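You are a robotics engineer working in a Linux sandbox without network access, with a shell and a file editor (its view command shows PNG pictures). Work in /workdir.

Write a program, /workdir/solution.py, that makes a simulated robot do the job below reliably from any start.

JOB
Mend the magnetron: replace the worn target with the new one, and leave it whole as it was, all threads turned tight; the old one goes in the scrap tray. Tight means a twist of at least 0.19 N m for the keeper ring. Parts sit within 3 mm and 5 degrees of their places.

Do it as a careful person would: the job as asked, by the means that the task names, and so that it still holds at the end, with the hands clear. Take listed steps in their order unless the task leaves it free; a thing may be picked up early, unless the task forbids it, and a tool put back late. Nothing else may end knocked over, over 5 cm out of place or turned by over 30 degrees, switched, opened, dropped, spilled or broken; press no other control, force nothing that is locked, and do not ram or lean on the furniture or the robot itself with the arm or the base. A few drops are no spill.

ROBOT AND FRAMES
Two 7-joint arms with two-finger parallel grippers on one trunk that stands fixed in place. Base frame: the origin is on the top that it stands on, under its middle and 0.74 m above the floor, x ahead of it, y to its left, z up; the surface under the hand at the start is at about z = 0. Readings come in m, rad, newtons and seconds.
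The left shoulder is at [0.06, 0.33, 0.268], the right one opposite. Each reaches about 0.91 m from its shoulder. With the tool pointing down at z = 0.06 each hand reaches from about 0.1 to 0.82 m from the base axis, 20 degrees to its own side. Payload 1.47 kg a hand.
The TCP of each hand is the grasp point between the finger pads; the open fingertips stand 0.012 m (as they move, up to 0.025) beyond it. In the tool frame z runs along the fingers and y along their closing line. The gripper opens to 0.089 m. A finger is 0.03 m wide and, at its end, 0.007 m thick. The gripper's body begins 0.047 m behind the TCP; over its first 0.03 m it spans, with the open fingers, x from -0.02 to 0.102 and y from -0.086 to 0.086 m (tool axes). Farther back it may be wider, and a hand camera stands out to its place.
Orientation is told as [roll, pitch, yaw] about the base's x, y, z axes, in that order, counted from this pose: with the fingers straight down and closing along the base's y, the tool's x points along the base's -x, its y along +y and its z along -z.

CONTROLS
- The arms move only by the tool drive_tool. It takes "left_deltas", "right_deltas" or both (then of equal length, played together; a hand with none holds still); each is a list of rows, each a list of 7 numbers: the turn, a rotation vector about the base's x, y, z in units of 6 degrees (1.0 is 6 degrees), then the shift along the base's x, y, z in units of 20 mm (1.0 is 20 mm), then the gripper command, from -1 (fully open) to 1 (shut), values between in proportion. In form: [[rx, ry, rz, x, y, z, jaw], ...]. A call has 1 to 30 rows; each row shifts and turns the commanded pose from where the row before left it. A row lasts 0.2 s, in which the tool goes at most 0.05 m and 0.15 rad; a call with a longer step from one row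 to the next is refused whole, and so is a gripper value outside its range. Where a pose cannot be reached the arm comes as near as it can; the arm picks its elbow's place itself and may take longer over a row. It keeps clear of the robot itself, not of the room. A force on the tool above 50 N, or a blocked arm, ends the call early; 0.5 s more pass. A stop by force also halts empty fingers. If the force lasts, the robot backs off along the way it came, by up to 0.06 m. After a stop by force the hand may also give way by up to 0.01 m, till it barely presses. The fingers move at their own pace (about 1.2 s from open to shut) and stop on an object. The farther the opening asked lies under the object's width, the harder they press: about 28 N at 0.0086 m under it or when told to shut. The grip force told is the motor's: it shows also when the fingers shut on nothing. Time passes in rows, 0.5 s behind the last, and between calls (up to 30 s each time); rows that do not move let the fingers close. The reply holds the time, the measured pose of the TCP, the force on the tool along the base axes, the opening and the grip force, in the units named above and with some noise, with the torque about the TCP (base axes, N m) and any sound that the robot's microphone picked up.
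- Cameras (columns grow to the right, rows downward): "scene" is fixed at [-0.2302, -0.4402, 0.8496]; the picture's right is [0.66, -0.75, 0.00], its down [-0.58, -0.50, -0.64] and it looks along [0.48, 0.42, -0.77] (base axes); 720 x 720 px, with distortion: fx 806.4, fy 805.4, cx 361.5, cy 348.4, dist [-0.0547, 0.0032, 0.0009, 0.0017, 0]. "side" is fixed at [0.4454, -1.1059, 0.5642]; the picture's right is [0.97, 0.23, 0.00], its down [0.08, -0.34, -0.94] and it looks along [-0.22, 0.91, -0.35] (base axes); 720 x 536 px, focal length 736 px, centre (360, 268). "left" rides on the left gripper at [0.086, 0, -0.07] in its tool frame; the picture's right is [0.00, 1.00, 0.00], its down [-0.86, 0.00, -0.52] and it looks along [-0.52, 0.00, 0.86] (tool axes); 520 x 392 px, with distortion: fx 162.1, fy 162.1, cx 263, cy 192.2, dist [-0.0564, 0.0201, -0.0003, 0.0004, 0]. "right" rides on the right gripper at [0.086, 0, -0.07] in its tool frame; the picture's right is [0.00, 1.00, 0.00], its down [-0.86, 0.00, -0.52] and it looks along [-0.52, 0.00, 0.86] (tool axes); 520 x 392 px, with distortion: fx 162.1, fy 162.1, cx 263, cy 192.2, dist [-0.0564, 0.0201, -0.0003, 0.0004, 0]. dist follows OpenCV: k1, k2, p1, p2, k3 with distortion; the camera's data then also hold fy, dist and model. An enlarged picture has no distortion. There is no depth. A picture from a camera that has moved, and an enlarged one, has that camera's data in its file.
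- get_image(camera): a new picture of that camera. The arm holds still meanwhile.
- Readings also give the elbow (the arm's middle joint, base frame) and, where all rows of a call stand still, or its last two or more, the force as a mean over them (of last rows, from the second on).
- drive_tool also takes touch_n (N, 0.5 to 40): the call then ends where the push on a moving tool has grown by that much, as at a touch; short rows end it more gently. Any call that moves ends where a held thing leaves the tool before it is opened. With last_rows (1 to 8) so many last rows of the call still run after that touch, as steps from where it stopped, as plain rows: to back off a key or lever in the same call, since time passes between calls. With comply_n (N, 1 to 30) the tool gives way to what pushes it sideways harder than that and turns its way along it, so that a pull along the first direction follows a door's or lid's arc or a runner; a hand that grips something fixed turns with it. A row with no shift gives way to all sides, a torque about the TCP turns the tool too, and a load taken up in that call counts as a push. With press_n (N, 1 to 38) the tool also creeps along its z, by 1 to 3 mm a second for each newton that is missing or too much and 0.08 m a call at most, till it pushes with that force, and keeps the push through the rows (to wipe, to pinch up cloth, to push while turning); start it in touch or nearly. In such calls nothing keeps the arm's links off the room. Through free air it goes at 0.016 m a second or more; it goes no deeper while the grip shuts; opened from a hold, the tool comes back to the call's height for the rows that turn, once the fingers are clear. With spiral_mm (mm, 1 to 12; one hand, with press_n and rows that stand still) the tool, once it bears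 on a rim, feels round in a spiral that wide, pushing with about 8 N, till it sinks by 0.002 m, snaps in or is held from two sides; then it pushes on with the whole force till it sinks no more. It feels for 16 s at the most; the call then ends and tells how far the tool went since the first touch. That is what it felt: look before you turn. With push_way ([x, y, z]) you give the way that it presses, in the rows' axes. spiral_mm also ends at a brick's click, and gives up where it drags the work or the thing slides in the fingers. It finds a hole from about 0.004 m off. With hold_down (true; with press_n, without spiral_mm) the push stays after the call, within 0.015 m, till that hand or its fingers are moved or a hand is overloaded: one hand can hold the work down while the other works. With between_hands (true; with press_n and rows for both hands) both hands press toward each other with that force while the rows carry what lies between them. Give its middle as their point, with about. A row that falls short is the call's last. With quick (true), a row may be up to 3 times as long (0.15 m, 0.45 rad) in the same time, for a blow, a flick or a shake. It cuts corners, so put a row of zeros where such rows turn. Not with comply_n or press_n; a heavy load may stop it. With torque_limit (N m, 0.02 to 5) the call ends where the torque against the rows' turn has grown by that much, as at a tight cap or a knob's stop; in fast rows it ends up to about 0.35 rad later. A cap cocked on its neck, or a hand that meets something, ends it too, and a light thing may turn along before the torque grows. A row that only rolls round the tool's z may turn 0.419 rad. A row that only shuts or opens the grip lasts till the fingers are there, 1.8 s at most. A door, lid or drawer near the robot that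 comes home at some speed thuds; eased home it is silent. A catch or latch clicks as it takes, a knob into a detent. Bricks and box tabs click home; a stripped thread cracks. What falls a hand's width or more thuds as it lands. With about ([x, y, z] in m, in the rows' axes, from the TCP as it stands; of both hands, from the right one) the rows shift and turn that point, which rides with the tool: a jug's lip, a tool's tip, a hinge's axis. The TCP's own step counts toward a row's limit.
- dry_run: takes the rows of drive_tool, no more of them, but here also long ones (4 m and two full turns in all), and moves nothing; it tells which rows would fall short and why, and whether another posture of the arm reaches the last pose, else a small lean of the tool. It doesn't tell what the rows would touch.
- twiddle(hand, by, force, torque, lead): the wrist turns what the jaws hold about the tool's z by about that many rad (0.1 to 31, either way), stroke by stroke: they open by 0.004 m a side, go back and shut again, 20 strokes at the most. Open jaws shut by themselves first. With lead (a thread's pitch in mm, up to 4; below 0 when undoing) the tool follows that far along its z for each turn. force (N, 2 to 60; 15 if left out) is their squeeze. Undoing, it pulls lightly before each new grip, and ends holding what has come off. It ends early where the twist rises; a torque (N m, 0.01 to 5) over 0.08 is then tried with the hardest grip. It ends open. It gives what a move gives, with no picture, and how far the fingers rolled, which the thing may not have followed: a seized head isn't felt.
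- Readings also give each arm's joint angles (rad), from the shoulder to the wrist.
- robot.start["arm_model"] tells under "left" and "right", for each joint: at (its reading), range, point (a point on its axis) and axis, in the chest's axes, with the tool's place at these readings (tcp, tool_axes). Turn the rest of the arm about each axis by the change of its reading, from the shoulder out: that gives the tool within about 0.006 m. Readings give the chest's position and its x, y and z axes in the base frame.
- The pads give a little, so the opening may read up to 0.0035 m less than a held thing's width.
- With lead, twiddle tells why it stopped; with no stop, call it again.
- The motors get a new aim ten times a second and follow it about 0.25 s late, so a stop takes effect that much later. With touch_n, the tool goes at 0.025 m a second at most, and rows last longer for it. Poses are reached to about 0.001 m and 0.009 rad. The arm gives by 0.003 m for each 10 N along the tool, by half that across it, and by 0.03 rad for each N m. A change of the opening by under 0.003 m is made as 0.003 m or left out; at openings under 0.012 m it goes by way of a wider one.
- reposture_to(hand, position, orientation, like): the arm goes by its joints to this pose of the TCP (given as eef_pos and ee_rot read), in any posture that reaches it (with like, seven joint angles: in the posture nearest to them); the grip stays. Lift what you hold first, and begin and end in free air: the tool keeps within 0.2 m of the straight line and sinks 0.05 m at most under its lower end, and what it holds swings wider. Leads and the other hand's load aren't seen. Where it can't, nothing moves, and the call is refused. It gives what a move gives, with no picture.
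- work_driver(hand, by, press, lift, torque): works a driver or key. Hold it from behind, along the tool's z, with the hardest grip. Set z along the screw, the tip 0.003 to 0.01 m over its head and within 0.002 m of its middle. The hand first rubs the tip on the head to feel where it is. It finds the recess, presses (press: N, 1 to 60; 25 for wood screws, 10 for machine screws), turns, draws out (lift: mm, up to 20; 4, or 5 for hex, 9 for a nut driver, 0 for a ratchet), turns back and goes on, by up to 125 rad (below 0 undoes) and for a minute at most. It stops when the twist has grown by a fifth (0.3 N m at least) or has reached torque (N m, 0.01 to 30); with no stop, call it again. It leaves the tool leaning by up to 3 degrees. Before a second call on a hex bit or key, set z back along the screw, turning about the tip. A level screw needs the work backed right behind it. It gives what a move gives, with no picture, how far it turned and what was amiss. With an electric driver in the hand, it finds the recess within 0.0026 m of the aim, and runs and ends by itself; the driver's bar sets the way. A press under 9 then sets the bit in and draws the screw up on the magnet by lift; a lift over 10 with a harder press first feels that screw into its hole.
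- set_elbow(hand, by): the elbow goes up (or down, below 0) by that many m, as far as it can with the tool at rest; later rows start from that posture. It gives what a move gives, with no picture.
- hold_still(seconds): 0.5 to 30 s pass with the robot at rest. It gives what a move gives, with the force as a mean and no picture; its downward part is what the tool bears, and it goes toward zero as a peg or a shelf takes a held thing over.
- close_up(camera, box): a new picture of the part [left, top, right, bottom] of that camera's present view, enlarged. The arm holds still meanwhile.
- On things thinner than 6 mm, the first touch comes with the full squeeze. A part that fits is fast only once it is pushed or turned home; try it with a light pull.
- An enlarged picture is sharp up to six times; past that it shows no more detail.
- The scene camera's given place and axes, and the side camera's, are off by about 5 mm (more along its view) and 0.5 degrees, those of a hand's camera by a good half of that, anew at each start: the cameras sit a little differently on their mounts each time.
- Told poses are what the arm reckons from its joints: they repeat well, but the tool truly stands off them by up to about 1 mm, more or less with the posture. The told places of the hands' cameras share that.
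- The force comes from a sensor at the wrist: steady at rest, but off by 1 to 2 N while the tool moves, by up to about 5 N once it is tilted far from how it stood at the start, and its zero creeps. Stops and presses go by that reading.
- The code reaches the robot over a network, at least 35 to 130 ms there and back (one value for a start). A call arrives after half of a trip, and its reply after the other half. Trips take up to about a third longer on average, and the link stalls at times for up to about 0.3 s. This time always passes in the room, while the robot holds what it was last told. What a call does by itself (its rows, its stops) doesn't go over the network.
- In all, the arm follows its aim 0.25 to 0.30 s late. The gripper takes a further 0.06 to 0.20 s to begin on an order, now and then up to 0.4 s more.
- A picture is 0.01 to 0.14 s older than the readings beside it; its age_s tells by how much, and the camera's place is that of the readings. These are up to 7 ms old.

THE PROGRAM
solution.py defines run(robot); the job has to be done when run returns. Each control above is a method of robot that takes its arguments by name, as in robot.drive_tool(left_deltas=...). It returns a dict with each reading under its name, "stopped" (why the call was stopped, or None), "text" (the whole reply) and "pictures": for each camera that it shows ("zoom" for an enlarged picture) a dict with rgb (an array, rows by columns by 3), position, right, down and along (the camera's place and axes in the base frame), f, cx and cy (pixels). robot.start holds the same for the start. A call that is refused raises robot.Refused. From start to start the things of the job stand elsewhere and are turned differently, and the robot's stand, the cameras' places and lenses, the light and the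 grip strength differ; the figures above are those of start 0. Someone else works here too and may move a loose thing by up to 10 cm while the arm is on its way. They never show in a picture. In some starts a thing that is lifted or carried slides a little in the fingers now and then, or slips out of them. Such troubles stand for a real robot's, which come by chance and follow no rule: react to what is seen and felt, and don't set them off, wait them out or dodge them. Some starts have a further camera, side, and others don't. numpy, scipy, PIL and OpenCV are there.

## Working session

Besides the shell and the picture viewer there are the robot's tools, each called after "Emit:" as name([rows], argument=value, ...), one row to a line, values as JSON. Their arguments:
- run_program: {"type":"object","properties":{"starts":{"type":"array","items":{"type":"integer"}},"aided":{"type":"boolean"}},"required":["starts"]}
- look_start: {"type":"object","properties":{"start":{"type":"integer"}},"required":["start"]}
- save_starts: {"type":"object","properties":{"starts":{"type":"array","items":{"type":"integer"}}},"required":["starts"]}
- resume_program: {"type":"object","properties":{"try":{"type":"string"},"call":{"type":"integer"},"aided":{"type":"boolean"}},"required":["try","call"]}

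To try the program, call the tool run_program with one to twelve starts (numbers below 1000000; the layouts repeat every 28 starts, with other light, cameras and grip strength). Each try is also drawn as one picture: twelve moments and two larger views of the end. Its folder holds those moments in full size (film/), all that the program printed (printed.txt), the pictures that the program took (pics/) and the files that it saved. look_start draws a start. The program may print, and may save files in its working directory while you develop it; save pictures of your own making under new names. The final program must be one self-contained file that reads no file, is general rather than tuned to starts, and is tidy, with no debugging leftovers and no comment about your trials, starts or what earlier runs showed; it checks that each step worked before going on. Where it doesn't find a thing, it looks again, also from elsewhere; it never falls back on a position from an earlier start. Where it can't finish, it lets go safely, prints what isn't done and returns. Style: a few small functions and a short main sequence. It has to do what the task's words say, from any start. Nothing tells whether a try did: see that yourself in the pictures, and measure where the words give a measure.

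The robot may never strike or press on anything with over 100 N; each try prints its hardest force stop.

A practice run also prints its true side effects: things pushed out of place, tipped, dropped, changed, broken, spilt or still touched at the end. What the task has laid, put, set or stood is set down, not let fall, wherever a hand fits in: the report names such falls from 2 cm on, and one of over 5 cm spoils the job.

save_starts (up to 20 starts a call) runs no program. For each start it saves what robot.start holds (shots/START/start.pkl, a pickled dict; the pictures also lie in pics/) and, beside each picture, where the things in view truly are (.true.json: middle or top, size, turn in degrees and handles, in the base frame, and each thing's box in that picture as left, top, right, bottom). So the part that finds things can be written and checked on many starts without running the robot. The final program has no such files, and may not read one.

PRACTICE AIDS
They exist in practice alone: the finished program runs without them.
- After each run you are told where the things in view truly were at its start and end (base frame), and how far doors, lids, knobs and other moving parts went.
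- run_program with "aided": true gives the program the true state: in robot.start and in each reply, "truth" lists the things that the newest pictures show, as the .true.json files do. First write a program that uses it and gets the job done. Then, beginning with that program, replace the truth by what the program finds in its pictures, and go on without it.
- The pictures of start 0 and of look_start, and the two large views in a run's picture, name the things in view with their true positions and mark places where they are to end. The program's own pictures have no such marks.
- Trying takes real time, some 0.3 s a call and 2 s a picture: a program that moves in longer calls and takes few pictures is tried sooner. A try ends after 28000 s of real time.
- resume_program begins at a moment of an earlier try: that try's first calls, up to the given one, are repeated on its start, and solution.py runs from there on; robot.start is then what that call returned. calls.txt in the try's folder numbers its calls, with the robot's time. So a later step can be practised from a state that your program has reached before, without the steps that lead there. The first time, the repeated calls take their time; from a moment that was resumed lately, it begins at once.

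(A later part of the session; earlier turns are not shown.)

Emit:
run_program(starts=[135,188,190,192,193,194,195,196,197,199,201,202], aided=true)

```text
start 135: the program ran to its end; ended at 777 s after 529 calls; force stops 0; side effects: none; picture: runs/028_start135/film.png
truly, at the start (base frame, m): new target middle [0.333, -0.213, 0.029], turned -128.0 degrees; chimney middle [0.21, -0.02, 0.087], turned -90.0 degrees; ground shield middle [0.21, -0.02, 0.057], turned -90.0 degrees; shutter middle [0.21, -0.045, 0.116], turned -90.0 degrees; head scrap top [0.215, 0.18, 0.004], turned -90.0 degrees; leaflet middle [0.529, -0.16, 0.133], turned -89.0 degrees; target stand middle [0.333, -0.213, 0.013], turned -128.0 degrees; scrap tray middle [0.215, 0.18, 0.013], turned -90.0 degrees; glove box middle [0.515, 0.4, 0.035], turned -86.0 degrees
truly, at the end (base frame, m): new target middle [0.21, -0.02, 0.063], turned -127.0 degrees; chimney middle [0.21, -0.02, 0.087], turned -84.0 degrees; ground shield middle [0.21, -0.02, 0.057], turned -90.0 degrees; shutter middle [0.21, -0.045, 0.116], turned -90.0 degrees; worn target middle [0.217, 0.181, 0.007], turned -90.0 degrees; head scrap top [0.215, 0.18, 0.004], turned -90.0 degrees; target stand middle [0.333, -0.213, 0.013], turned -128.0 degrees; scrap tray middle [0.215, 0.18, 0.013], turned -90.0 degrees; leaflet middle [0.529, -0.16, 0.133], turned -89.0 degrees
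shutter: it slipped out of the fingers
The magnetron is mended.

start 188: the program ran to its end; ended at 838 s after 554 calls; force stops 0; side effects: none; picture: runs/028_start188/film.png
truly, at the start (base frame, m): new target middle [0.112, 0.123, 0.029], turned -69.0 degrees; chimney middle [0.26, 0.23, 0.087], turned -90.0 degrees; ground shield middle [0.26, 0.23, 0.057], turned -90.0 degrees; shutter middle [0.26, 0.205, 0.116], turned -90.0 degrees; head scrap top [0.265, 0.43, 0.004], turned -90.0 degrees; leaflet middle [0.452, 0.245, 0.133], turned -89.0 degrees; scrap tray middle [0.265, 0.43, 0.013], turned -90.0 degrees; target stand middle [0.112, 0.123, 0.013], turned -69.0 degrees; glove box middle [0.565, 0.65, 0.035], turned -86.0 degrees
truly, at the end (base frame, m): new target middle [0.26, 0.23, 0.063], turned -69.0 degrees; chimney middle [0.26, 0.229, 0.087], turned -90.0 degrees; ground shield middle [0.26, 0.23, 0.057], turned -90.0 degrees; shutter middle [0.26, 0.205, 0.116], turned -90.0 degrees; worn target middle [0.267, 0.428, 0.007], turned -109.0 degrees; head scrap top [0.265, 0.43, 0.004], turned -90.0 degrees; leaflet middle [0.452, 0.245, 0.133], turned -89.0 degrees; target stand middle [0.112, 0.123, 0.013], turned -69.0 degrees; scrap tray middle [0.265, 0.43, 0.013], turned -90.0 degrees
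The magnetron is mended.

start 190: the program ran to its end; ended at 1010 s after 576 calls; force stops 0; side effects: none; picture: runs/028_start190/film.png
truly, at the start (base frame, m): new target middle [0.219, 0.087, 0.029], turned -83.0 degrees; chimney middle [0.26, 0.23, 0.087], turned -90.0 degrees; ground shield middle [0.26, 0.23, 0.057], turned -90.0 degrees; shutter middle [0.26, 0.205, 0.116], turned -90.0 degrees; head scrap top [0.265, 0.43, 0.004], turned -90.0 degrees; leaflet middle [0.512, 0.023, 0.133], turned -70.0 degrees; target stand middle [0.219, 0.087, 0.013], turned -83.0 degrees; scrap tray middle [0.265, 0.43, 0.013], turned -90.0 degrees
truly, at the end (base frame, m): new target middle [0.22, 0.093, 0.029], turned -84.0 degrees; chimney middle [0.26, 0.23, 0.087], turned -90.0 degrees; ground shield middle [0.26, 0.23, 0.057], turned -90.0 degrees; shutter middle [0.151, -0.01, 0.021], turned 28.0 degrees; head scrap top [0.265, 0.43, 0.004], turned -90.0 degrees; scrap tray middle [0.265, 0.43, 0.013], turned -90.0 degrees; target stand middle [0.219, 0.09, 0.013], turned -83.0 degrees
shutter: it slipped out of the fingers
shutter: the fingers did not get round it
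shutter: the fingers did not get round it
Stopped: the shutter was not found. Not done: take off the shutter; take off the chimney; take off the ground shield; unscrew the keeper ring; scrap the worn target; fit the new target; screw on the keeper ring; press on the ground shield; fit the chimney; press on the shutter

start 192: the program ran to its end; ended at 831 s after 563 calls; force stops 0; side effects: none; picture: runs/028_start192/film.png
truly, at the start (base frame, m): new target middle [0.204, -0.223, 0.029], turned -74.0 degrees; chimney middle [0.21, -0.02, 0.087], turned -90.0 degrees; ground shield middle [0.21, -0.02, 0.057], turned -90.0 degrees; shutter middle [0.21, -0.045, 0.116], turned -90.0 degrees; head scrap top [0.215, 0.18, 0.004], turned -90.0 degrees; leaflet middle [0.502, -0.203, 0.133], turned -99.0 degrees; scrap tray middle [0.215, 0.18, 0.013], turned -90.0 degrees; glove box middle [0.515, 0.4, 0.035], turned -86.0 degrees; target stand middle [0.204, -0.223, 0.013], turned -74.0 degrees
truly, at the end (base frame, m): new target middle [0.21, -0.02, 0.063], turned -103.0 degrees; chimney middle [0.21, -0.02, 0.087], turned 33.0 degrees; ground shield middle [0.21, -0.02, 0.057], turned -90.0 degrees; shutter middle [0.21, -0.045, 0.116], turned -90.0 degrees; worn target middle [0.216, 0.18, 0.007], turned -91.0 degrees; head scrap top [0.215, 0.18, 0.004], turned -90.0 degrees; target stand middle [0.204, -0.223, 0.013], turned -74.0 degrees; scrap tray middle [0.215, 0.18, 0.013], turned -90.0 degrees; leaflet middle [0.502, -0.203, 0.133], turned -99.0 degrees
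keeper ring: it slipped out of the fingers
The magnetron is mended.

start 193: the program ran to its end; ended at 725 s after 515 calls; force stops 0; side effects: none; picture: runs/028_start193/film.png
truly, at the start (base frame, m): new target middle [0.173, -0.001, 0.029], turned -100.0 degrees; chimney middle [0.26, 0.13, 0.087], turned -90.0 degrees; ground shield middle [0.26, 0.13, 0.057], turned -90.0 degrees; shutter middle [0.26, 0.105, 0.116], turned -90.0 degrees; head scrap top [0.265, 0.33, 0.004], turned -90.0 degrees; leaflet middle [0.5, -0.004, 0.133], turned -71.0 degrees; scrap tray middle [0.265, 0.33, 0.013], turned -90.0 degrees; target stand middle [0.173, -0.001, 0.013], turned -100.0 degrees
truly, at the end (base frame, m): new target middle [0.26, 0.13, 0.063], turned -98.0 degrees; chimney middle [0.26, 0.13, 0.087], turned -89.0 degrees; ground shield middle [0.26, 0.13, 0.057], turned -89.0 degrees; shutter middle [0.26, 0.105, 0.116], turned -90.0 degrees; worn target middle [0.266, 0.329, 0.007], turned -90.0 degrees; head scrap top [0.265, 0.33, 0.004], turned -90.0 degrees; target stand middle [0.173, -0.001, 0.013], turned -100.0 degrees; leaflet middle [0.5, -0.004, 0.133], turned -71.0 degrees; scrap tray middle [0.265, 0.33, 0.013], turned -90.0 degrees
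The magnetron is mended.

start 194: the program ran to its end; ended at 725 s after 502 calls; force stops 0; side effects: none; picture: runs/028_start194/film.png
truly, at the start (base frame, m): new target middle [0.093, -0.137, 0.029], turned -69.0 degrees; chimney middle [0.21, 0.03, 0.087], turned -90.0 degrees; ground shield middle [0.21, 0.03, 0.057], turned -90.0 degrees; shutter middle [0.21, 0.005, 0.116], turned -90.0 degrees; head scrap top [0.215, 0.23, 0.004], turned -90.0 degrees; leaflet middle [0.528, 0.028, 0.133], turned -93.0 degrees; scrap tray middle [0.215, 0.23, 0.013], turned -90.0 degrees; glove box middle [0.515, 0.45, 0.035], turned -86.0 degrees
truly, at the end (base frame, m): new target middle [0.21, 0.03, 0.063], turned -69.0 degrees; chimney middle [0.21, 0.029, 0.087], turned -90.0 degrees; ground shield middle [0.21, 0.03, 0.057], turned -90.0 degrees; shutter middle [0.21, 0.005, 0.116], turned -90.0 degrees; worn target middle [0.216, 0.23, 0.007], turned -90.0 degrees; head scrap top [0.215, 0.23, 0.004], turned -90.0 degrees; target stand middle [0.093, -0.137, 0.013], turned -69.0 degrees; scrap tray middle [0.215, 0.23, 0.013], turned -90.0 degrees; leaflet middle [0.528, 0.028, 0.133], turned -93.0 degrees
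The magnetron is mended.

start 195: the program ran to its end; ended at 728 s after 509 calls; force stops 0; side effects: none; picture: runs/028_start195/film.png
truly, at the start (base frame, m): new target middle [0.096, -0.135, 0.029], turned -59.0 degrees; chimney middle [0.21, -0.07, 0.087], turned -90.0 degrees; ground shield middle [0.21, -0.07, 0.057], turned -90.0 degrees; shutter middle [0.21, -0.095, 0.116], turned -90.0 degrees; head scrap top [0.215, 0.13, 0.004], turned -90.0 degrees; leaflet middle [0.501, -0.057, 0.133], turned -91.0 degrees; scrap tray middle [0.215, 0.13, 0.013], turned -90.0 degrees; glove box middle [0.515, 0.35, 0.035], turned -86.0 degrees
truly, at the end (base frame, m): new target middle [0.21, -0.07, 0.063], turned -58.0 degrees; chimney middle [0.21, -0.07, 0.087], turned -90.0 degrees; ground shield middle [0.21, -0.07, 0.057], turned -89.0 degrees; shutter middle [0.21, -0.095, 0.116], turned -90.0 degrees; worn target middle [0.216, 0.131, 0.007], turned -90.0 degrees; head scrap top [0.215, 0.13, 0.004], turned -90.0 degrees; target stand middle [0.096, -0.135, 0.013], turned -59.0 degrees; leaflet middle [0.501, -0.057, 0.133], turned -91.0 degrees; scrap tray middle [0.215, 0.13, 0.013], turned -90.0 degrees
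The magnetron is mended.

start 196: the program ran to its end; ended at 695 s after 486 calls; force stops 0; side effects: none; picture: runs/028_start196/film.png
truly, at the start (base frame, m): new target middle [0.067, -0.162, 0.029], turned -67.0 degrees; chimney middle [0.21, -0.02, 0.087], turned -90.0 degrees; ground shield middle [0.21, -0.02, 0.057], turned -90.0 degrees; shutter middle [0.21, -0.045, 0.116], turned -90.0 degrees; head scrap top [0.215, 0.18, 0.004], turned -90.0 degrees; leaflet middle [0.502, -0.114, 0.133], turned -93.0 degrees; scrap tray middle [0.215, 0.18, 0.013], turned -90.0 degrees; glove box middle [0.515, 0.4, 0.035], turned -86.0 degrees
truly, at the end (base frame, m): new target middle [0.21, -0.02, 0.063], turned -68.0 degrees; chimney middle [0.21, -0.02, 0.087], turned -90.0 degrees; ground shield middle [0.21, -0.02, 0.057], turned -89.0 degrees; shutter middle [0.21, -0.045, 0.116], turned -90.0 degrees; worn target middle [0.214, 0.18, 0.007], turned -90.0 degrees; head scrap top [0.215, 0.18, 0.004], turned -90.0 degrees; target stand middle [0.067, -0.162, 0.013], turned -67.0 degrees; scrap tray middle [0.215, 0.18, 0.013], turned -90.0 degrees; leaflet middle [0.502, -0.114, 0.133], turned -93.0 degrees
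The magnetron is mended.

start 197: the program ran to its end; ended at 798 s after 524 calls; force stops 0; side effects: none; picture: runs/028_start197/film.png
truly, at the start (base frame, m): new target middle [0.139, -0.171, 0.029], turned -102.0 degrees; chimney middle [0.21, -0.02, 0.087], turned -90.0 degrees; ground shield middle [0.21, -0.02, 0.057], turned -90.0 degrees; shutter middle [0.21, -0.045, 0.116], turned -90.0 degrees; head scrap top [0.215, 0.18, 0.004], turned -90.0 degrees; leaflet middle [0.519, -0.125, 0.133], turned -86.0 degrees; target stand middle [0.139, -0.171, 0.013], turned -102.0 degrees; scrap tray middle [0.215, 0.18, 0.013], turned -90.0 degrees
truly, at the end (base frame, m): new target middle [0.21, -0.02, 0.063], turned -79.0 degrees; chimney middle [0.21, -0.02, 0.087], turned -90.0 degrees; ground shield middle [0.21, -0.02, 0.057], turned -89.0 degrees; shutter middle [0.21, -0.045, 0.116], turned -90.0 degrees; worn target middle [0.214, 0.181, 0.007], turned -90.0 degrees; head scrap top [0.215, 0.18, 0.004], turned -90.0 degrees; target stand middle [0.139, -0.171, 0.013], turned -102.0 degrees; scrap tray middle [0.215, 0.18, 0.013], turned -90.0 degrees; leaflet middle [0.519, -0.125, 0.133], turned -86.0 degrees
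ground shield: it slipped out of the fingers
The magnetron is mended.

start 199: the program ran to its end; ended at 753 s after 506 calls; force stops 0; side effects: none; picture: runs/028_start199/film.png
truly, at the start (base frame, m): new target middle [0.076, -0.137, 0.029], turned -113.0 degrees; chimney middle [0.21, -0.02, 0.087], turned -90.0 degrees; ground shield middle [0.21, -0.02, 0.057], turned -90.0 degrees; shutter middle [0.21, -0.045, 0.116], turned -90.0 degrees; head scrap top [0.215, 0.18, 0.004], turned -90.0 degrees; leaflet middle [0.493, -0.112, 0.133], turned -101.0 degrees; scrap tray middle [0.215, 0.18, 0.013], turned -90.0 degrees; glove box middle [0.515, 0.4, 0.035], turned -86.0 degrees; target stand middle [0.076, -0.137, 0.013], turned -113.0 degrees
truly, at the end (base frame, m): new target middle [0.21, -0.02, 0.063], turned -113.0 degrees; chimney middle [0.21, -0.02, 0.087], turned -90.0 degrees; ground shield middle [0.21, -0.02, 0.057], turned -89.0 degrees; shutter middle [0.21, -0.045, 0.116], turned -90.0 degrees; worn target middle [0.217, 0.18, 0.007], turned -91.0 degrees; head scrap top [0.215, 0.18, 0.004], turned -90.0 degrees; target stand middle [0.077, -0.137, 0.013], turned -113.0 degrees; leaflet middle [0.493, -0.112, 0.133], turned -101.0 degrees; scrap tray middle [0.215, 0.18, 0.013], turned -90.0 degrees
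The magnetron is mended.

start 201: the program ran to its end; ended at 755 s after 508 calls; force stops 0; side effects: none; picture: runs/028_start201/film.png
truly, at the start (base frame, m): new target middle [0.322, 0.069, 0.029], turned -124.0 degrees; chimney middle [0.26, 0.23, 0.087], turned -90.0 degrees; ground shield middle [0.26, 0.23, 0.057], turned -90.0 degrees; shutter middle [0.26, 0.205, 0.116], turned -90.0 degrees; head scrap top [0.265, 0.43, 0.004], turned -90.0 degrees; target stand middle [0.322, 0.069, 0.013], turned -124.0 degrees; leaflet middle [0.499, 0.254, 0.133], turned -84.0 degrees; scrap tray middle [0.265, 0.43, 0.013], turned -90.0 degrees; glove box middle [0.565, 0.65, 0.035], turned -86.0 degrees
truly, at the end (base frame, m): new target middle [0.26, 0.23, 0.063], turned -124.0 degrees; chimney middle [0.261, 0.23, 0.087], turned -91.0 degrees; ground shield middle [0.26, 0.23, 0.057], turned -90.0 degrees; shutter middle [0.261, 0.204, 0.116], turned -91.0 degrees; worn target middle [0.267, 0.429, 0.007], turned -90.0 degrees; head scrap top [0.265, 0.43, 0.004], turned -90.0 degrees; target stand middle [0.322, 0.069, 0.013], turned -124.0 degrees; leaflet middle [0.499, 0.254, 0.133], turned -84.0 degrees; scrap tray middle [0.265, 0.43, 0.013], turned -90.0 degrees
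The magnetron is mended.

start 202: the program ran to its end; ended at 758 s after 508 calls; force stops 0; side effects: none; picture: runs/028_start202/film.png
truly, at the start (base frame, m): new target middle [0.157, 0.172, 0.029], turned -115.0 degrees; chimney middle [0.26, 0.23, 0.087], turned -90.0 degrees; ground shield middle [0.26, 0.23, 0.057], turned -90.0 degrees; shutter middle [0.26, 0.205, 0.116], turned -90.0 degrees; head scrap top [0.265, 0.43, 0.004], turned -90.0 degrees; leaflet middle [0.497, 0.24, 0.133], turned -100.0 degrees; scrap tray middle [0.265, 0.43, 0.013], turned -90.0 degrees; target stand middle [0.157, 0.172, 0.013], turned -115.0 degrees
truly, at the end (base frame, m): new target middle [0.26, 0.23, 0.063], turned -115.0 degrees; chimney middle [0.261, 0.23, 0.087], turned -90.0 degrees; ground shield middle [0.26, 0.23, 0.057], turned -90.0 degrees; shutter middle [0.26, 0.205, 0.116], turned -90.0 degrees; worn target middle [0.268, 0.428, 0.007], turned -90.0 degrees; head scrap top [0.265, 0.43, 0.004], turned -90.0 degrees; target stand middle [0.157, 0.172, 0.013], turned -115.0 degrees; leaflet middle [0.497, 0.24, 0.133], turned -100.0 degrees; scrap tray middle [0.265, 0.43, 0.013], turned -90.0 degrees
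The magnetron is mended.
```

```bash
cd /workdir; grep -n -E "^(==|!!|->|measure|chose|cands)|heard|stopped" runs/028_start190/log.txt | sed -n '/take_off/,$p' | grep -v "of 143 at" | sed -E 's/== .* > /== /' | cut -c1-200 | head -120
```

```text
86:== take_off shutter
87:== pick
88:== approach
90:chose cost 0.00 strain 0.01 of 89 at [0.2598 0.1643 0.1433] yaw 3.15 lean [ 0.  0. -0.] [3.142 0.    0.   ]
92:measure shutter: [259.7 164.1 101.1] tilt 0.0 turn 90.2 s=0.81 d=(-0.1 -0.2 0.1) | true [0.26, 0.205, 0.116] z[0.101, 0.131] yaw -90.0 tilt 0
93:== close_on
101:   #57 108.0 drive 6 p=[0.2597, 0.1643, 0.1675] r=[0.002, 0.004, -3.138] F=[0.3, 0.1, -1.1] T=[-0.04, 0.04, 0.0] w=0.0221 g=27.2 q=[0.6, -0.7, 0.1, 2.8, 0.1, 1.0, 0.6] e=0.52  heard: pop
102:== check_hold
104:measure shutter: [259.9 164.3 125.0] tilt 0.0 turn 90.5 s=0.64 d=(-0.4 -0.0 -0.7) | true [0.261, 0.205, 0.14] z[0.125, 0.156] yaw -90.0 tilt 0
105:== park
106:== put
107:   #60 110.9 drive 16 p=[0.2117, 0.0165, 0.1232] r=[0.003, 0.009, -3.138] F=[0.5, -0.6, 0.1] T=[0.08, 0.06, -0.03] w=0.0 g=22.2 q=[0.7, -0.3, 0.4, 2.6, 0.2, 0.8, 1.0] e=0.56  stopped in row 10 (le
108:!! put Mishap it slipped out of the fingers
109:!! park Mishap it slipped out of the fingers
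110:!! take_off Mishap it slipped out of the fingers
111:== empty_hand
116:== take_off shutter
117:== pick
118:== approach
119:== find shutter
131:cands 2258 [112.3 -22.5 11.0] tilt 90.0 turn 15.1; [118.9 -25.9 0.0] tilt 0.0 turn 30.0; [342.2 162.0 11.0] tilt 90.0 turn -45.1;
132:cands 935 [235.1 49.9 11.0] tilt 90.0 turn 35.1; [287.8 125.3 11.0] tilt 90.0 turn -145.1; [287.2 137.9 11.0] tilt 90.0 turn -155.1;
133:== examine [230.5 137.1 7.9] tilt 72.7 turn -9.7
141:measure shutter: [236.3 140.6 10.3] tilt 76.0 turn -6.2 s=0.24 d=(5.8 3.5 2.4) | true [0.151, -0.01, 0.021] z[-0.019, 0.061] yaw 28.0 tilt 98
142:measure shutter: [314.7 125.1 8.8] tilt 91.5 turn -171.2 s=0.34 d=(1.6 1.0 -2.1) | true [0.151, -0.01, 0.021] z[-0.019, 0.061] yaw 28.0 tilt 98
143:measure shutter: [236.3 159.7 4.8] tilt 90.0 turn 3.8 s=0.31 d=(2.7 3.5 -6.2) | true [0.151, -0.01, 0.021] z[-0.019, 0.061] yaw 28.0 tilt 98
144:measure shutter: [235.5 138.8 15.5] tilt 95.2 turn -0.4 s=0.31 d=(-0.1 -2.0 4.6) | true [0.151, -0.01, 0.021] z[-0.019, 0.061] yaw 28.0 tilt 98
145:measure shutter: [298.5 187.1 8.2] tilt 90.0 turn -164.6 s=0.23 d=(-2.6 2.0 -2.8) | true [0.151, -0.01, 0.021] z[-0.019, 0.061] yaw 28.0 tilt 98
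146:measure shutter: [242.2 127.5 22.5] tilt 90.0 turn -6.1 s=0.22 d=(1.1 -1.5 3.5) | true [0.151, -0.01, 0.021] z[-0.019, 0.061] yaw 28.0 tilt 98
147:measure shutter: [236.0 136.5 12.9] tilt 0.0 turn 18.9 s=0.17 d=(-0.7 3.2 -1.9) | true [0.151, -0.01, 0.021] z[-0.019, 0.061] yaw 28.0 tilt 98
148:measure shutter: [308.9 122.4 11.9] tilt 90.0 turn 174.8 s=0.29 d=(5.1 -0.5 0.9) | true [0.151, -0.01, 0.021] z[-0.019, 0.061] yaw 28.0 tilt 98
149:measure shutter: [232.6 140.2 7.6] tilt 0.0 turn 9.5 s=0.18 d=(-2.2 -0.2 -0.4) | true [0.151, -0.01, 0.021] z[-0.019, 0.061] yaw 28.0 tilt 98
150:measure shutter: [315.1 125.3 11.7] tilt 91.5 turn -173.9 s=0.34 d=(0.4 0.2 2.8) | true [0.151, -0.01, 0.021] z[-0.019, 0.061] yaw 28.0 tilt 98
151:measure shutter: [234.8 159.9 4.7] tilt 90.0 turn 2.1 s=0.29 d=(-1.5 0.2 -0.1) | true [0.151, -0.01, 0.021] z[-0.019, 0.061] yaw 28.0 tilt 98
152:measure shutter: [236.3 140.5 13.1] tilt 95.2 turn 0.9 s=0.25 d=(0.7 1.7 -2.4) | true [0.151, -0.01, 0.021] z[-0.019, 0.061] yaw 28.0 tilt 98
153:-> examine [314.7 125.1 8.8] tilt 91.5 turn -171.2 s=0.34 mount [ 0.8 -0.1  0.1 -2.5 -0.4 -2. ]
154:== examine [259.8 164.3 101.0] tilt 0.0 turn 90.3
161:measure shutter: [261.5 163.5 90.8] tilt 9.3 turn 88.7 s=0.32 d=(1.7 -0.8 -10.2) | true [0.151, -0.01, 0.021] z[-0.019, 0.061] yaw 28.0 tilt 98
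162:measure shutter: [287.9 168.0 93.8] tilt 0.0 turn 110.7 s=0.27 d=(-1.0 -1.3 -3.0) | true [0.151, -0.01, 0.021] z[-0.019, 0.061] yaw 28.0 tilt 98
163:measure shutter: [261.3 162.5 89.9] tilt 0.0 turn 89.7 s=0.25 d=(-0.8 5.7 -6.9) | true [0.151, -0.01, 0.021] z[-0.019, 0.061] yaw 28.0 tilt 98
164:measure shutter: [265.5 163.6 88.3] tilt 12.5 turn 92.4 s=0.34 d=(-13.8 -1.3 -8.5) | true [0.151, -0.01, 0.021] z[-0.019, 0.061] yaw 28.0 tilt 98
165:measure shutter: [253.2 163.8 96.2] tilt 0.0 turn 80.0 s=0.23 d=(-1.6 -1.1 -0.6) | true [0.151, -0.01, 0.021] z[-0.019, 0.061] yaw 28.0 tilt 98
166:measure shutter: [296.2 166.4 96.6] tilt 0.0 turn 121.5 s=0.27 d=(0.8 1.5 -0.2) | true [0.151, -0.01, 0.021] z[-0.019, 0.061] yaw 28.0 tilt 98
167:measure shutter: [303.3 181.0 71.4] tilt 0.0 turn 130.2 s=0.29 d=(1.9 1.9 -3.6) | true [0.151, -0.01, 0.021] z[-0.019, 0.061] yaw 28.0 tilt 98
168:measure shutter: [238.5 168.2 92.9] tilt 11.1 turn 68.2 s=0.28 d=(0.7 6.4 -3.9) | true [0.151, -0.01, 0.021] z[-0.019, 0.061] yaw 28.0 tilt 98
169:measure shutter: [295.3 174.8 72.7] tilt 0.0 turn 121.3 s=0.29 d=(2.4 2.4 -0.2) | true [0.151, -0.01, 0.021] z[-0.019, 0.061] yaw 28.0 tilt 98
170:measure shutter: [265.6 163.9 87.9] tilt 12.5 turn 92.6 s=0.35 d=(0.1 0.3 -0.5) | true [0.151, -0.01, 0.021] z[-0.019, 0.061] yaw 28.0 tilt 98
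171:measure shutter: [259.4 163.3 87.3] tilt 15.8 turn 87.4 s=0.39 d=(-2.1 -0.1 -3.5) | true [0.151, -0.01, 0.021] z[-0.019, 0.061] yaw 28.0 tilt 98
172:measure shutter: [303.2 181.0 71.5] tilt 0.0 turn 130.1 s=0.30 d=(-0.1 -0.0 0.1) | true [0.151, -0.01, 0.021] z[-0.019, 0.061] yaw 28.0 tilt 98
173:-> examine [259.4 163.3 87.3] tilt 15.8 turn 87.4 s=0.39 mount [ 0.8 -0.1  0.1 -2.5 -0.4 -2. ]
174:== examine [166.8 -18.9 15.9] tilt 89.8 turn -157.4
181:measure shutter: [161.7 -21.2 3.8] tilt 89.8 turn -155.9 s=0.29 d=(-5.1 -2.3 -12.1) | true [0.151, -0.01, 0.021] z[-0.019, 0.061] yaw 28.0 tilt 98
182:measure shutter: [101.6 -50.3 8.4] tilt 90.0 turn 4.4 s=0.30 d=(1.0 1.0 -2.5) | true [0.151, -0.01, 0.021] z[-0.019, 0.061] yaw 28.0 tilt 98
183:measure shutter: [69.2 -30.3 9.2] tilt 90.0 turn 33.1 s=0.21 d=(-1.6 1.7 -1.8) | true [0.151, -0.01, 0.021] z[-0.019, 0.061] yaw 28.0 tilt 98
184:measure shutter: [161.0 -23.9 9.4] tilt 91.4 turn -138.0 s=0.34 d=(-0.3 -0.2 -1.5) | true [0.151, -0.01, 0.021] z[-0.019, 0.061] yaw 28.0 tilt 98
185:measure shutter: [66.7 -42.5 11.6] tilt 90.0 turn 43.7 s=0.24 d=(0.1 -0.6 0.7) | true [0.151, -0.01, 0.021] z[-0.019, 0.061] yaw 28.0 tilt 98
186:measure shutter: [162.0 -21.1 3.9] tilt 90.0 turn -134.7 s=0.29 d=(-3.7 -2.2 -7.1) | true [0.151, -0.01, 0.021] z[-0.019, 0.061] yaw 28.0 tilt 98
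187:measure shutter: [91.8 -25.2 11.6] tilt 90.0 turn 23.6 s=0.29 d=(0.3 1.8 0.6) | true [0.151, -0.01, 0.021] z[-0.019, 0.061] yaw 28.0 tilt 98
188:measure shutter: [162.0 -19.2 0.1] tilt 90.0 turn -125.5 s=0.25 d=(-1.6 2.4 -10.8) | true [0.151, -0.01, 0.021] z[-0.019, 0.061] yaw 28.0 tilt 98
189:measure shutter: [68.2 -23.4 11.7] tilt 90.0 turn 24.8 s=0.25 d=(-0.8 1.2 0.8) | true [0.151, -0.01, 0.021] z[-0.019, 0.061] yaw 28.0 tilt 98
190:measure shutter: [159.8 -23.2 6.2] tilt 91.4 turn -138.7 s=0.31 d=(-1.3 0.7 -3.2) | true [0.151, -0.01, 0.021] z[-0.019, 0.061] yaw 28.0 tilt 98
191:measure shutter: [101.7 -50.5 8.5] tilt 90.0 turn 2.5 s=0.27 d=(0.1 -0.2 0.1) | true [0.151, -0.01, 0.021] z[-0.019, 0.061] yaw 28.0 tilt 98
192:measure shutter: [159.4 -19.5 -2.8] tilt 90.0 turn -136.8 s=0.30 d=(-2.6 1.5 -6.6) | true [0.151, -0.01, 0.021] z[-0.019, 0.061] yaw 28.0 tilt 98
193:-> examine [161.0 -23.9 9.4] tilt 91.4 turn -138.0 s=0.34 mount [ 0.8 -0.1  0.1 -2.5 -0.4 -2. ]
194:== examine [39.7 38.9 8.2] tilt 86.6 turn -23.0
207:measure shutter: [35.5 37.6 11.4] tilt 86.6 turn -21.8 s=0.25 d=(-4.2 -1.3 3.3) | true [0.151, -0.01, 0.021] z[-0.019, 0.061] yaw 28.0 tilt 98
208:measure shutter: [29.6 -38.3 1.8] tilt 90.0 turn 13.3 s=0.38 d=(-1.1 3.3 -9.2) | true [0.151, -0.01, 0.021] z[-0.019, 0.061] yaw 28.0 tilt 98
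209:measure shutter: [32.9 -38.5 2.9] tilt 90.0 turn 4.6 s=0.32 d=(-5.1 -2.2 -8.0) | true [0.151, -0.01, 0.021] z[-0.019, 0.061] yaw 28.0 tilt 98
210:measure shutter: [18.9 -39.0 11.1] tilt 90.0 turn 2.1 s=0.35 d=(1.0 -0.3 0.1) | true [0.151, -0.01, 0.021] z[-0.019, 0.061] yaw 28.0 tilt 98
211:measure shutter: [90.8 3.5 0.2] tilt 0.0 turn -180.0 s=0.24 d=(-1.8 0.0 0.2) | true [0.151, -0.01, 0.021] z[-0.019, 0.061] yaw 28.0 tilt 98
212:measure shutter: [35.5 -38.6 8.3] tilt 90.0 turn 25.6 s=0.35 d=(3.7 -0.2 -2.6) | true [0.151, -0.01, 0.021] z[-0.019, 0.061] yaw 28.0 tilt 98
213:measure shutter: [119.9 3.6 6.9] tilt 90.0 turn -144.5 s=0.35 d=(-1.2 -0.2 -4.0) | true [0.151, -0.01, 0.021] z[-0.019, 0.061] yaw 28.0 tilt 98
214:measure shutter: [77.7 -19.3 8.5] tilt 90.0 turn 104.9 s=0.28 d=(-3.2 -0.1 -2.5) | true [0.151, -0.01, 0.021] z[-0.019, 0.061] yaw 28.0 tilt 98
215:measure shutter: [105.3 -6.0 9.8] tilt 90.0 turn -156.2 s=0.26 d=(-2.8 -2.4 -1.2) | true [0.151, -0.01, 0.021] z[-0.019, 0.061] yaw 28.0 tilt 98
216:measure shutter: [29.6 -38.5 2.7] tilt 90.0 turn 13.8 s=0.42 d=(-0.0 -0.2 0.9) | true [0.151, -0.01, 0.021] z[-0.019, 0.061] yaw 28.0 tilt 98
217:measure shutter: [35.3 -38.6 7.3] tilt 90.0 turn 27.8 s=0.32 d=(-0.1 -0.0 -1.1) | true [0.151, -0.01, 0.021] z[-0.019, 0.061] yaw 28.0 tilt 98
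218:measure shutter: [18.7 -38.9 10.2] tilt 90.0 turn 1.1 s=0.30 d=(-0.2 0.1 -0.9) | true [0.151, -0.01, 0.021] z[-0.019, 0.061] yaw 28.0 tilt 98
219:-> examine [29.6 -38.5 2.7] tilt 90.0 turn 13.8 s=0.42 mount [ 0.8 -0.1  0.1 -2.5 -0.4 -2. ]
220:== examine [194.6 145.7 22.3] tilt 6.7 turn -60.9
228:measure shutter: [196.5 147.6 22.0] tilt 6.7 turn -61.6 s=0.23 d=(1.8 1.9 -0.3) | true [0.151, -0.01, 0.021] z[-0.019, 0.061] yaw 28.0 tilt 98
229:measure shutter: [185.7 140.8 30.2] tilt 0.0 turn -49.6 s=0.26 d=(-0.3 -2.3 0.4) | true [0.151, -0.01, 0.021] z[-0.019, 0.061] yaw 28.0 tilt 98
230:measure shutter: [203.8 154.1 27.6] tilt 0.0 turn -68.4 s=0.28 d=(-2.2 1.3 -2.2) | true [0.151, -0.01, 0.021] z[-0.019, 0.061] yaw 28.0 tilt 98
231:measure shutter: [196.9 151.9 4.5] tilt 0.0 turn -70.8 s=0.34 d=(0.9 1.6 -3.5) | true [0.151, -0.01, 0.021] z[-0.019, 0.061] yaw 28.0 tilt 98
232:measure shutter: [178.3 135.3 28.2] tilt 0.0 turn -40.5 s=0.27 d=(-0.1 2.4 -1.7) | true [0.151, -0.01, 0.021] z[-0.019, 0.061] yaw 28.0 tilt 98
233:measure shutter: [218.0 158.0 27.9] tilt 0.0 turn -81.1 s=0.25 d=(-0.1 0.8 -1.9) | true [0.151, -0.01, 0.021] z[-0.019, 0.061] yaw 28.0 tilt 98
234:measure shutter: [252.8 146.1 4.8] tilt 0.0 turn -120.9 s=0.35 d=(1.7 1.4 -0.8) | true [0.151, -0.01, 0.021] z[-0.019, 0.061] yaw 28.0 tilt 98
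235:measure shutter: [230.0 158.8 28.0] tilt 0.0 turn -91.5 s=0.26 d=(2.2 1.0 -1.8) | true [0.151, -0.01, 0.021] z[-0.019, 0.061] yaw 28.0 tilt 98
236:measure shutter: [189.4 145.8 20.1] tilt 9.5 turn -57.6 s=0.31 d=(-2.6 -1.4 12.1) | true [0.151, -0.01, 0.021] z[-0.019, 0.061] yaw 28.0 tilt 98
237:measure shutter: [252.7 146.2 4.8] tilt 0.0 turn -120.8 s=0.35 d=(-0.1 0.1 0.0) | true [0.151, -0.01, 0.021] z[-0.019, 0.061] yaw 28.0 tilt 98
238:measure shutter: [197.0 151.9 4.6] tilt 0.0 turn -70.9 s=0.34 d=(0.0 -0.0 0.1) | true [0.151, -0.01, 0.021] z[-0.019, 0.061] yaw 28.0 tilt 98
239:measure shutter: [189.1 145.7 22.8] tilt 21.1 turn -56.5 s=0.36 d=(-0.3 -0.2 2.7) | true [0.151, -0.01, 0.021] z[-0.019, 0.061] yaw 28.0 tilt 98
240:-> examine [203.8 154.1 27.6] tilt 0.0 turn -68.4 s=0.28 mount [ 0.8 -0.1  0.1 -2.5 -0.4 -2. ]
241:== examine [107.5 -22.8 13.4] tilt 89.7 turn 19.2
249:measure shutter: [100.8 -23.3 7.4] tilt 87.5 turn 14.0 s=0.29 d=(-6.7 -0.5 -6.1) | true [0.151, -0.01, 0.021] z[-0.019, 0.061] yaw 28.0 tilt 98
250:measure shutter: [179.3 19.6 10.9] tilt 82.2 turn -140.4 s=0.56 d=(0.5 -0.1 -0.1) | true [0.151, -0.01, 0.021] z[-0.019, 0.061] yaw 28.0 tilt 98
251:measure shutter: [193.5 -4.6 11.2] tilt 90.0 turn -154.5 s=0.32 d=(2.1 0.5 0.2) | true [0.151, -0.01, 0.021] z[-0.019, 0.061] yaw 28.0 tilt 98
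252:measure shutter: [93.7 -16.5 12.2] tilt 90.0 turn -2.8 s=0.29 d=(-0.8 0.1 1.2) | true [0.151, -0.01, 0.021] z[-0.019, 0.061] yaw 28.0 tilt 98
253:measure shutter: [131.7 -10.4 6.8] tilt 90.0 turn 26.4 s=0.24 d=(1.6 2.0 -4.1) | true [0.151, -0.01, 0.021] z[-0.019, 0.061] yaw 28.0 tilt 98
254:measure shutter: [198.4 11.6 10.9] tilt 90.0 turn -147.5 s=0.23 d=(3.9 1.7 -0.0) | true [0.151, -0.01, 0.021] z[-0.019, 0.061] yaw 28.0 tilt 98
255:measure shutter: [93.3 -6.4 12.1] tilt 90.0 turn -13.8 s=0.33 d=(-0.7 1.0 1.1) | true [0.151, -0.01, 0.021] z[-0.019, 0.061] yaw 28.0 tilt 98
256:measure shutter: [187.9 -7.2 14.1] tilt 90.0 turn -169.1 s=0.30 d=(0.9 0.1 3.1) | true [0.151, -0.01, 0.021] z[-0.019, 0.061] yaw 28.0 tilt 98
257:measure shutter: [113.5 -12.2 12.2] tilt 90.0 turn 15.4 s=0.23 d=(-0.5 0.9 1.2) | true [0.151, -0.01, 0.021] z[-0.019, 0.061] yaw 28.0 tilt 98
258:measure shutter: [179.3 19.6 11.0] tilt 82.2 turn -140.6 s=0.59 d=(0.1 0.0 0.2) | true [0.151, -0.01, 0.021] z[-0.019, 0.061] yaw 28.0 tilt 98
259:measure shutter: [93.2 -6.4 12.2] tilt 90.0 turn -13.7 s=0.34 d=(-0.0 -0.0 0.1) | true [0.151, -0.01, 0.021] z[-0.019, 0.061] yaw 28.0 tilt 98
260:measure shutter: [195.3 -3.2 8.9] tilt 90.0 turn -152.3 s=0.29 d=(1.7 1.4 -2.3) | true [0.151, -0.01, 0.021] z[-0.019, 0.061] yaw 28.0 tilt 98
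261:-> examine [179.3 19.6 11.0] tilt 82.2 turn -140.6 s=0.59 mount [ 0.8 -0.1  0.1 -2.5 -0.4 -2. ]
262:== examine [283.2 135.1 20.5] tilt 101.7 turn -163.0
269:measure shutter: [285.9 141.4 18.7] tilt 103.0 turn -157.6 s=0.25 d=(2.7 6.3 -1.8) | true [0.151, -0.01, 0.021] z[-0.019, 0.061] yaw 28.0 tilt 98
270:measure shutter: [222.1 138.7 9.3] tilt 90.0 turn -14.2 s=0.19 d=(6.5 1.3 -1.7) | true [0.151, -0.01, 0.021] z[-0.019, 0.061] yaw 28.0 tilt 98
271:measure shutter: [290.1 146.0 8.6] tilt 82.9 turn -149.1 s=0.29 d=(-1.2 1.5 -2.4) | true [0.151, -0.01, 0.021] z[-0.019, 0.061] yaw 28.0 tilt 98
272:measure shutter: [289.2 144.1 6.9] tilt 6.1 turn 175.0 s=0.22 d=(2.2 4.8 -6.9) | true [0.151, -0.01, 0.021] z[-0.019, 0.061] yaw 28.0 tilt 98
273:measure shutter: [280.6 138.3 12.8] tilt 93.8 turn -170.3 s=0.31 d=(-3.1 -1.5 1.8) | true [0.151, -0.01, 0.021] z[-0.019, 0.061] yaw 28.0 tilt 98
274:measure shutter: [259.1 96.8 4.8] tilt 7.7 turn 129.1 s=0.21 d=(-3.7 -2.9 4.8) | true [0.151, -0.01, 0.021] z[-0.019, 0.061] yaw 28.0 tilt 98
275:measure shutter: [291.0 144.9 18.9] tilt 90.0 turn -155.5 s=0.22 d=(0.4 0.3 0.1) | true [0.151, -0.01, 0.021] z[-0.019, 0.061] yaw 28.0 tilt 98
276:measure shutter: [194.9 141.4 21.9] tilt 90.0 turn -45.8 s=0.28 d=(1.0 -0.4 3.1) | true [0.151, -0.01, 0.021] z[-0.019, 0.061] yaw 28.0 tilt 98
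277:measure shutter: [212.9 118.7 19.6] tilt 90.0 turn -3.3 s=0.15 d=(-0.8 -1.8 0.8) | true [0.151, -0.01, 0.021] z[-0.019, 0.061] yaw 28.0 tilt 98
278:measure shutter: [284.5 140.5 10.3] tilt 93.8 turn -176.3 s=0.11 d=(3.9 2.2 -2.5) | true [0.151, -0.01, 0.021] z[-0.019, 0.061] yaw 28.0 tilt 98
279:measure shutter: [295.1 146.0 -0.3] tilt 82.9 turn -148.0 s=0.25 d=(5.1 0.1 -8.9) | true [0.151, -0.01, 0.021] z[-0.019, 0.061] yaw 28.0 tilt 98
280:measure shutter: [195.8 140.5 21.9] tilt 90.0 turn -46.2 s=0.21 d=(0.9 -1.0 -0.0) | true [0.151, -0.01, 0.021] z[-0.019, 0.061] yaw 28.0 tilt 98
281:-> examine [280.6 138.3 12.8] tilt 93.8 turn -170.3 s=0.31 mount [ 0.8 -0.1  0.1 -2.5 -0.4 -2. ]
```

```bash
cd /workdir; grep -n -E "^(!!|-> |chose)|stopped|== .*(find|shove|close_on)( shutter)?$" runs/028_start190/log.txt | sed -n '/take_off/,$p' | grep -v "of 143 at" | sed -E 's/== .* > /== /; s/ mount.*//; s/r=\[.*w=/w=/' | cut -c1-150 | tail -50; sed -n 241,248p runs/028_start190/log.txt | grep pic; cat v/crop2.py
```

```text
453:-> examine [461.0 561.8 5.8] tilt 89.9 turn 121.9 s=0.30
458:!! examine Mishap the hand cannot get there
481:-> examine [302.7 484.2 4.2] tilt 90.0 turn 170.7 s=0.29
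501:-> examine [324.2 377.4 8.2] tilt 90.0 turn 66.9 s=0.39
523:-> examine [195.9 129.2 3.2] tilt 94.3 turn 114.3 s=0.30
561:-> examine [178.4 636.2 5.5] tilt 90.0 turn 165.3 s=0.08
581:-> examine [133.4 661.3 3.3] tilt 0.0 turn 0.5 s=0.07
602:-> examine [183.1 615.7 12.7] tilt 90.0 turn -106.9 s=0.05
625:-> examine [212.4 414.5 11.9] tilt 87.0 turn -97.6 s=0.30
647:-> examine [229.4 473.8 14.4] tilt 90.0 turn -4.3 s=0.36
668:-> examine [221.3 462.0 22.8] tilt 84.9 turn -72.7 s=0.46
671:chose cost 2.00 strain 0.79 of 29 at [0.1713 0.0457 0.033 ] yaw -1.05 lean [ 0.23 -0.29 -0.  ] [ 3.142 -0.3    0.006]
674:== close_on
681:!! close_on Mishap the fingers did not get round it
682:!! pick Mishap the fingers did not get round it
683:!! take_off Mishap the fingers did not get round it
689:chose cost 1.95 strain 0.83 of 30 at [0.1719 0.043  0.0352] yaw -1.06 lean [ 0.2 -0.3 -0. ] [ 3.142 -0.3    0.006]
692:== close_on
702:!! close_on Mishap the fingers did not get round it
703:!! pick Mishap the fingers did not get round it
704:!! take_off Mishap the fingers did not get round it
708:== find shutter
740:-> examine [179.2 17.1 7.8] tilt 90.0 turn -133.6 s=0.37
760:-> examine [259.2 163.5 87.4] tilt 13.8 turn 87.0 s=0.35
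782:-> examine [244.9 159.0 28.9] tilt 0.0 turn -100.1 s=0.25
802:-> examine [162.9 -22.1 7.9] tilt 87.0 turn -143.6 s=0.38
826:-> examine [116.3 -8.9 14.5] tilt 90.0 turn -168.4 s=0.33
848:-> examine [100.6 -50.1 7.6] tilt 90.0 turn 3.5 s=0.33
869:-> examine [197.3 107.5 8.1] tilt 90.0 turn 112.5 s=0.27
916:-> examine [-11.9 -45.0 12.6] tilt 90.0 turn 5.0 s=0.32
951:-> examine [65.5 -9.4 10.3] tilt 90.0 turn 90.6 s=0.35
971:-> examine [561.3 383.9 7.0] tilt 90.0 turn 164.5 s=0.13
994:-> examine [235.8 388.5 14.8] tilt 90.0 turn 97.0 s=0.37
1016:-> examine [187.9 196.1 11.4] tilt 90.0 turn -94.7 s=0.25
1038:-> examine [231.0 366.6 6.8] tilt 90.0 turn 26.6 s=0.35
1074:-> examine [438.7 639.1 13.2] tilt 88.7 turn -55.4 s=0.38
1106:-> examine [18.7 -35.1 13.8] tilt 90.0 turn 37.7 s=0.33
1112:!! examine Mishap the hand cannot get there
1134:-> examine [306.4 483.3 7.9] tilt 90.0 turn 165.2 s=0.29
1156:-> examine [320.8 463.1 18.0] tilt 0.0 turn -90.0 s=0.25
1178:-> examine [237.7 170.0 30.2] tilt 90.0 turn 107.4 s=0.24
1216:-> examine [212.9 626.8 8.9] tilt 90.0 turn 175.7 s=0.09
1221:!! examine Mishap the hand cannot get there
1241:-> examine [239.5 660.1 6.3] tilt 87.6 turn 172.9 s=0.06
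1263:-> examine [324.6 462.9 22.3] tilt 0.0 turn -100.7 s=0.25
1285:-> examine [198.1 411.4 5.9] tilt 90.0 turn -94.9 s=0.33
1306:-> examine [192.5 458.1 3.1] tilt 83.6 turn -50.1 s=0.32
1307:!! find Failure the shutter was not found
1308:!! pick Failure the shutter was not found
1309:!! take_off Failure the shutter was not found
== take_off shutter > pick > approach > find shutter > examine [107.5 -22.8 13.4] tilt 89.7 turn 19.2
   #117 pic 27
   #120 pic 28
# crop2.py size ncol half run:pic:x,y,z
import sys,pickle,numpy as np,cv2
exec(''.join(open(f'/workdir/s2/{n}').read() for n in ['a_head.py','b_shapes.py','c_sight.py']))
size=int(sys.argv[1]); ncol=int(sys.argv[2]); half=float(sys.argv[3]); ims=[]
for a in sys.argv[4:]:
    run,n,xyz=a.split(':'); p=np.array([float(v) for v in xyz.split(',')])
    d=pickle.load(open(f'/workdir/runs/{run}/data/{int(n):03d}.pkl','rb')); v=View(d['picture'],d['mount_error'])
    c=v.project(p); r=half*v.focal[0]/np.linalg.norm(p-v.camera.position); k=size/(2*r)
    im=cv2.warpAffine(v.rgb.astype(np.uint8)[...,::-1].copy(),np.array([[k,0,size/2-k*c[0]],[0,k,size/2-k*c[1]]]),(size,size),flags=cv2.INTER_CUBIC)
    cv2.putText(im,f'{run[4:]}:{n}',(4,14),0,0.5,(0,255,255)); ims.append(im)
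while len(ims)%ncol: ims.append(0*ims[0])
cv2.imwrite('/workdir/my/t.png',np.vstack([np.hstack(ims[k:k+ncol]) for k in range(0,len(ims),ncol)]))
```

```bash
cd /workdir; python v/crop2.py 450 2 0.075 028_start190:27:0.151,-0.01,0.02 028_start190:28:0.151,-0.01,0.02 028_start190:16:0.151,-0.01,0.02 028_start190:14:0.151,-0.01,0.02; grep -n " pic " runs/028_start190/log.txt | sed -n 10,24p | tr '\n' ' '; sed -n 671,707p runs/028_start190/log.txt | sed -E 's/ q=\[.*\] e=\S+//; s/== .* > /== /' | cut -c1-190
```

```text
72:   #43 pic 10 75:   #46 pic 11 91:   #49 pic 12 103:   #58 pic 13 123:   #68 pic 14 126:   #71 pic 15 130:   #75 pic 16 137:   #79 pic 17 140:   #82 pic 18 157:   #85 pic 19 160:   #88 pic 20 177:   #91 pic 21 180:   #94 pic 22 197:   #97 pic 23 206:   #106 pic 24 chose cost 2.00 strain 0.79 of 29 at [0.1713 0.0457 0.033 ] yaw -1.05 lean [ 0.23 -0.29 -0.  ] [ 3.142 -0.3    0.006]
   #296 pic 74
measure shutter: [180.4 17.2 13.1] tilt 82.2 turn -142.3 s=0.62 d=(1.1 -2.4 2.1) | true [0.151, -0.01, 0.021] z[-0.019, 0.061] yaw 28.0 tilt 98
== close_on
   #297 537.6 drive 1 p=[0.1721, 0.0422, 0.0863] r=[-0.211, -0.297, -1.042] F=[0.7, 0.0, 0.4] T=[0.01, 0.1, -0.04] w=0.0323 g=0.1  
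   #298 538.6 drive 2 p=[0.1721, 0.0432, 0.086] r=[-0.211, -0.297, -1.04] F=[0.6, -0.2, 0.4] T=[0.03, 0.07, -0.04] w=0.0323 g=0.1  
   #299 541.8 drive 13 p=[0.1716, 0.0428, 0.0352] r=[-0.204, -0.3, -1.042] F=[0.6, -0.2, 0.2] T=[0.03, 0.07, -0.03] w=0.0323 g=0.1 touch_n=4 
   #300 543.4 drive 2 p=[0.1717, 0.0428, 0.0352] r=[-0.204, -0.3, -1.042] F=[0.6, -0.1, 0.3] T=[0.01, 0.07, -0.04] w=0.0 g=22.8  
   #301 545.0 drive 2 p=[0.1717, 0.0428, 0.0351] r=[-0.204, -0.3, -1.042] F=[0.7, 0.0, 0.3] T=[0.01, 0.09, -0.04] w=0.0326 g=0.0  
   #302 546.6 drive 5 p=[0.1718, 0.0435, 0.0825] r=[-0.204, -0.3, -1.042] F=[0.8, 0.1, 0.4] T=[0.01, 0.1, -0.05] w=0.0326 g=0.1  
!! close_on Mishap the fingers did not get round it
!! pick Mishap the fingers did not get round it
!! take_off Mishap the fingers did not get round it
== empty_hand
== take_off shutter
== pick
== approach
   #304 548.0 drive 3 p=[0.172, 0.0426, 0.0823] r=[-0.204, -0.3, -1.042] F=[0.5, 0.1, 0.5] T=[0.02, 0.05, -0.03] w=0.0326 g=0.2  
chose cost 1.95 strain 0.83 of 30 at [0.1719 0.043  0.0352] yaw -1.06 lean [ 0.2 -0.3 -0. ] [ 3.142 -0.3    0.006]
   #305 pic 75
measure shutter: [180.6 17.5 13.1] tilt 82.2 turn -142.3 s=0.62 d=(0.1 0.2 0.0) | true [0.151, -0.01, 0.021] z[-0.019, 0.061] yaw 28.0 tilt 98
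== close_on
   #306 549.0 drive 1 p=[0.1719, 0.0426, 0.0823] r=[-0.204, -0.3, -1.042] F=[0.7, 0.1, 0.6] T=[0.03, 0.09, -0.04] w=0.0326 g=0.2  
   #307 550.0 drive 2 p=[0.1716, 0.0435, 0.0822] r=[-0.204, -0.3, -1.042] F=[0.6, 0.0, 0.5] T=[0.04, 0.07, -0.02] w=0.0326 g=0.0  
   #308 551.0 drive 2 p=[0.1717, 0.0435, 0.0822] r=[-0.204, -0.3, -1.042] F=[0.5, -0.1, 0.4] T=[0.03, 0.06, -0.02] w=0.0326 g=0.0  
   #309 552.0 drive 2 p=[0.1729, 0.0432, 0.0822] r=[-0.204, -0.3, -1.042] F=[0.7, -0.1, 0.4] T=[0.03, 0.08, -0.03] w=0.0326 g=0.1  
   #310 553.0 drive 2 p=[0.1717, 0.0432, 0.082] r=[-0.204, -0.3, -1.044] F=[0.6, -0.1, 0.4] T=[0.03, 0.08, -0.04] w=0.0326 g=0.0  
   #311 556.0 drive 12 p=[0.1722, 0.0431, 0.0352] r=[-0.204, -0.3, -1.042] F=[0.8, -0.3, 0.7] T=[0.07, 0.1, -0.05] w=0.0326 g=0.1 touch_n=4 
   #312 557.6 drive 2 p=[0.1721, 0.0431, 0.0351] r=[-0.204, -0.3, -1.042] F=[0.9, -0.2, 0.5] T=[0.06, 0.13, -0.06] w=0.0 g=22.5  
   #313 559.2 drive 2 p=[0.1721, 0.0431, 0.0351] r=[-0.204, -0.3, -1.042] F=[1.0, -0.2, 0.4] T=[0.04, 0.13, -0.06] w=0.0326 g=0.1  
   #314 560.8 drive 5 p=[0.1714, 0.0432, 0.0819] r=[-0.204, -0.3, -1.042] F=[0.9, -0.2, 0.3] T=[0.04, 0.12, -0.07] w=0.0326 g=0.0  
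!! close_on Mishap the fingers did not get round it
!! pick Mishap the fingers did not get round it
!! take_off Mishap the fingers did not get round it
== empty_hand
== take_off shutter
== pick
```

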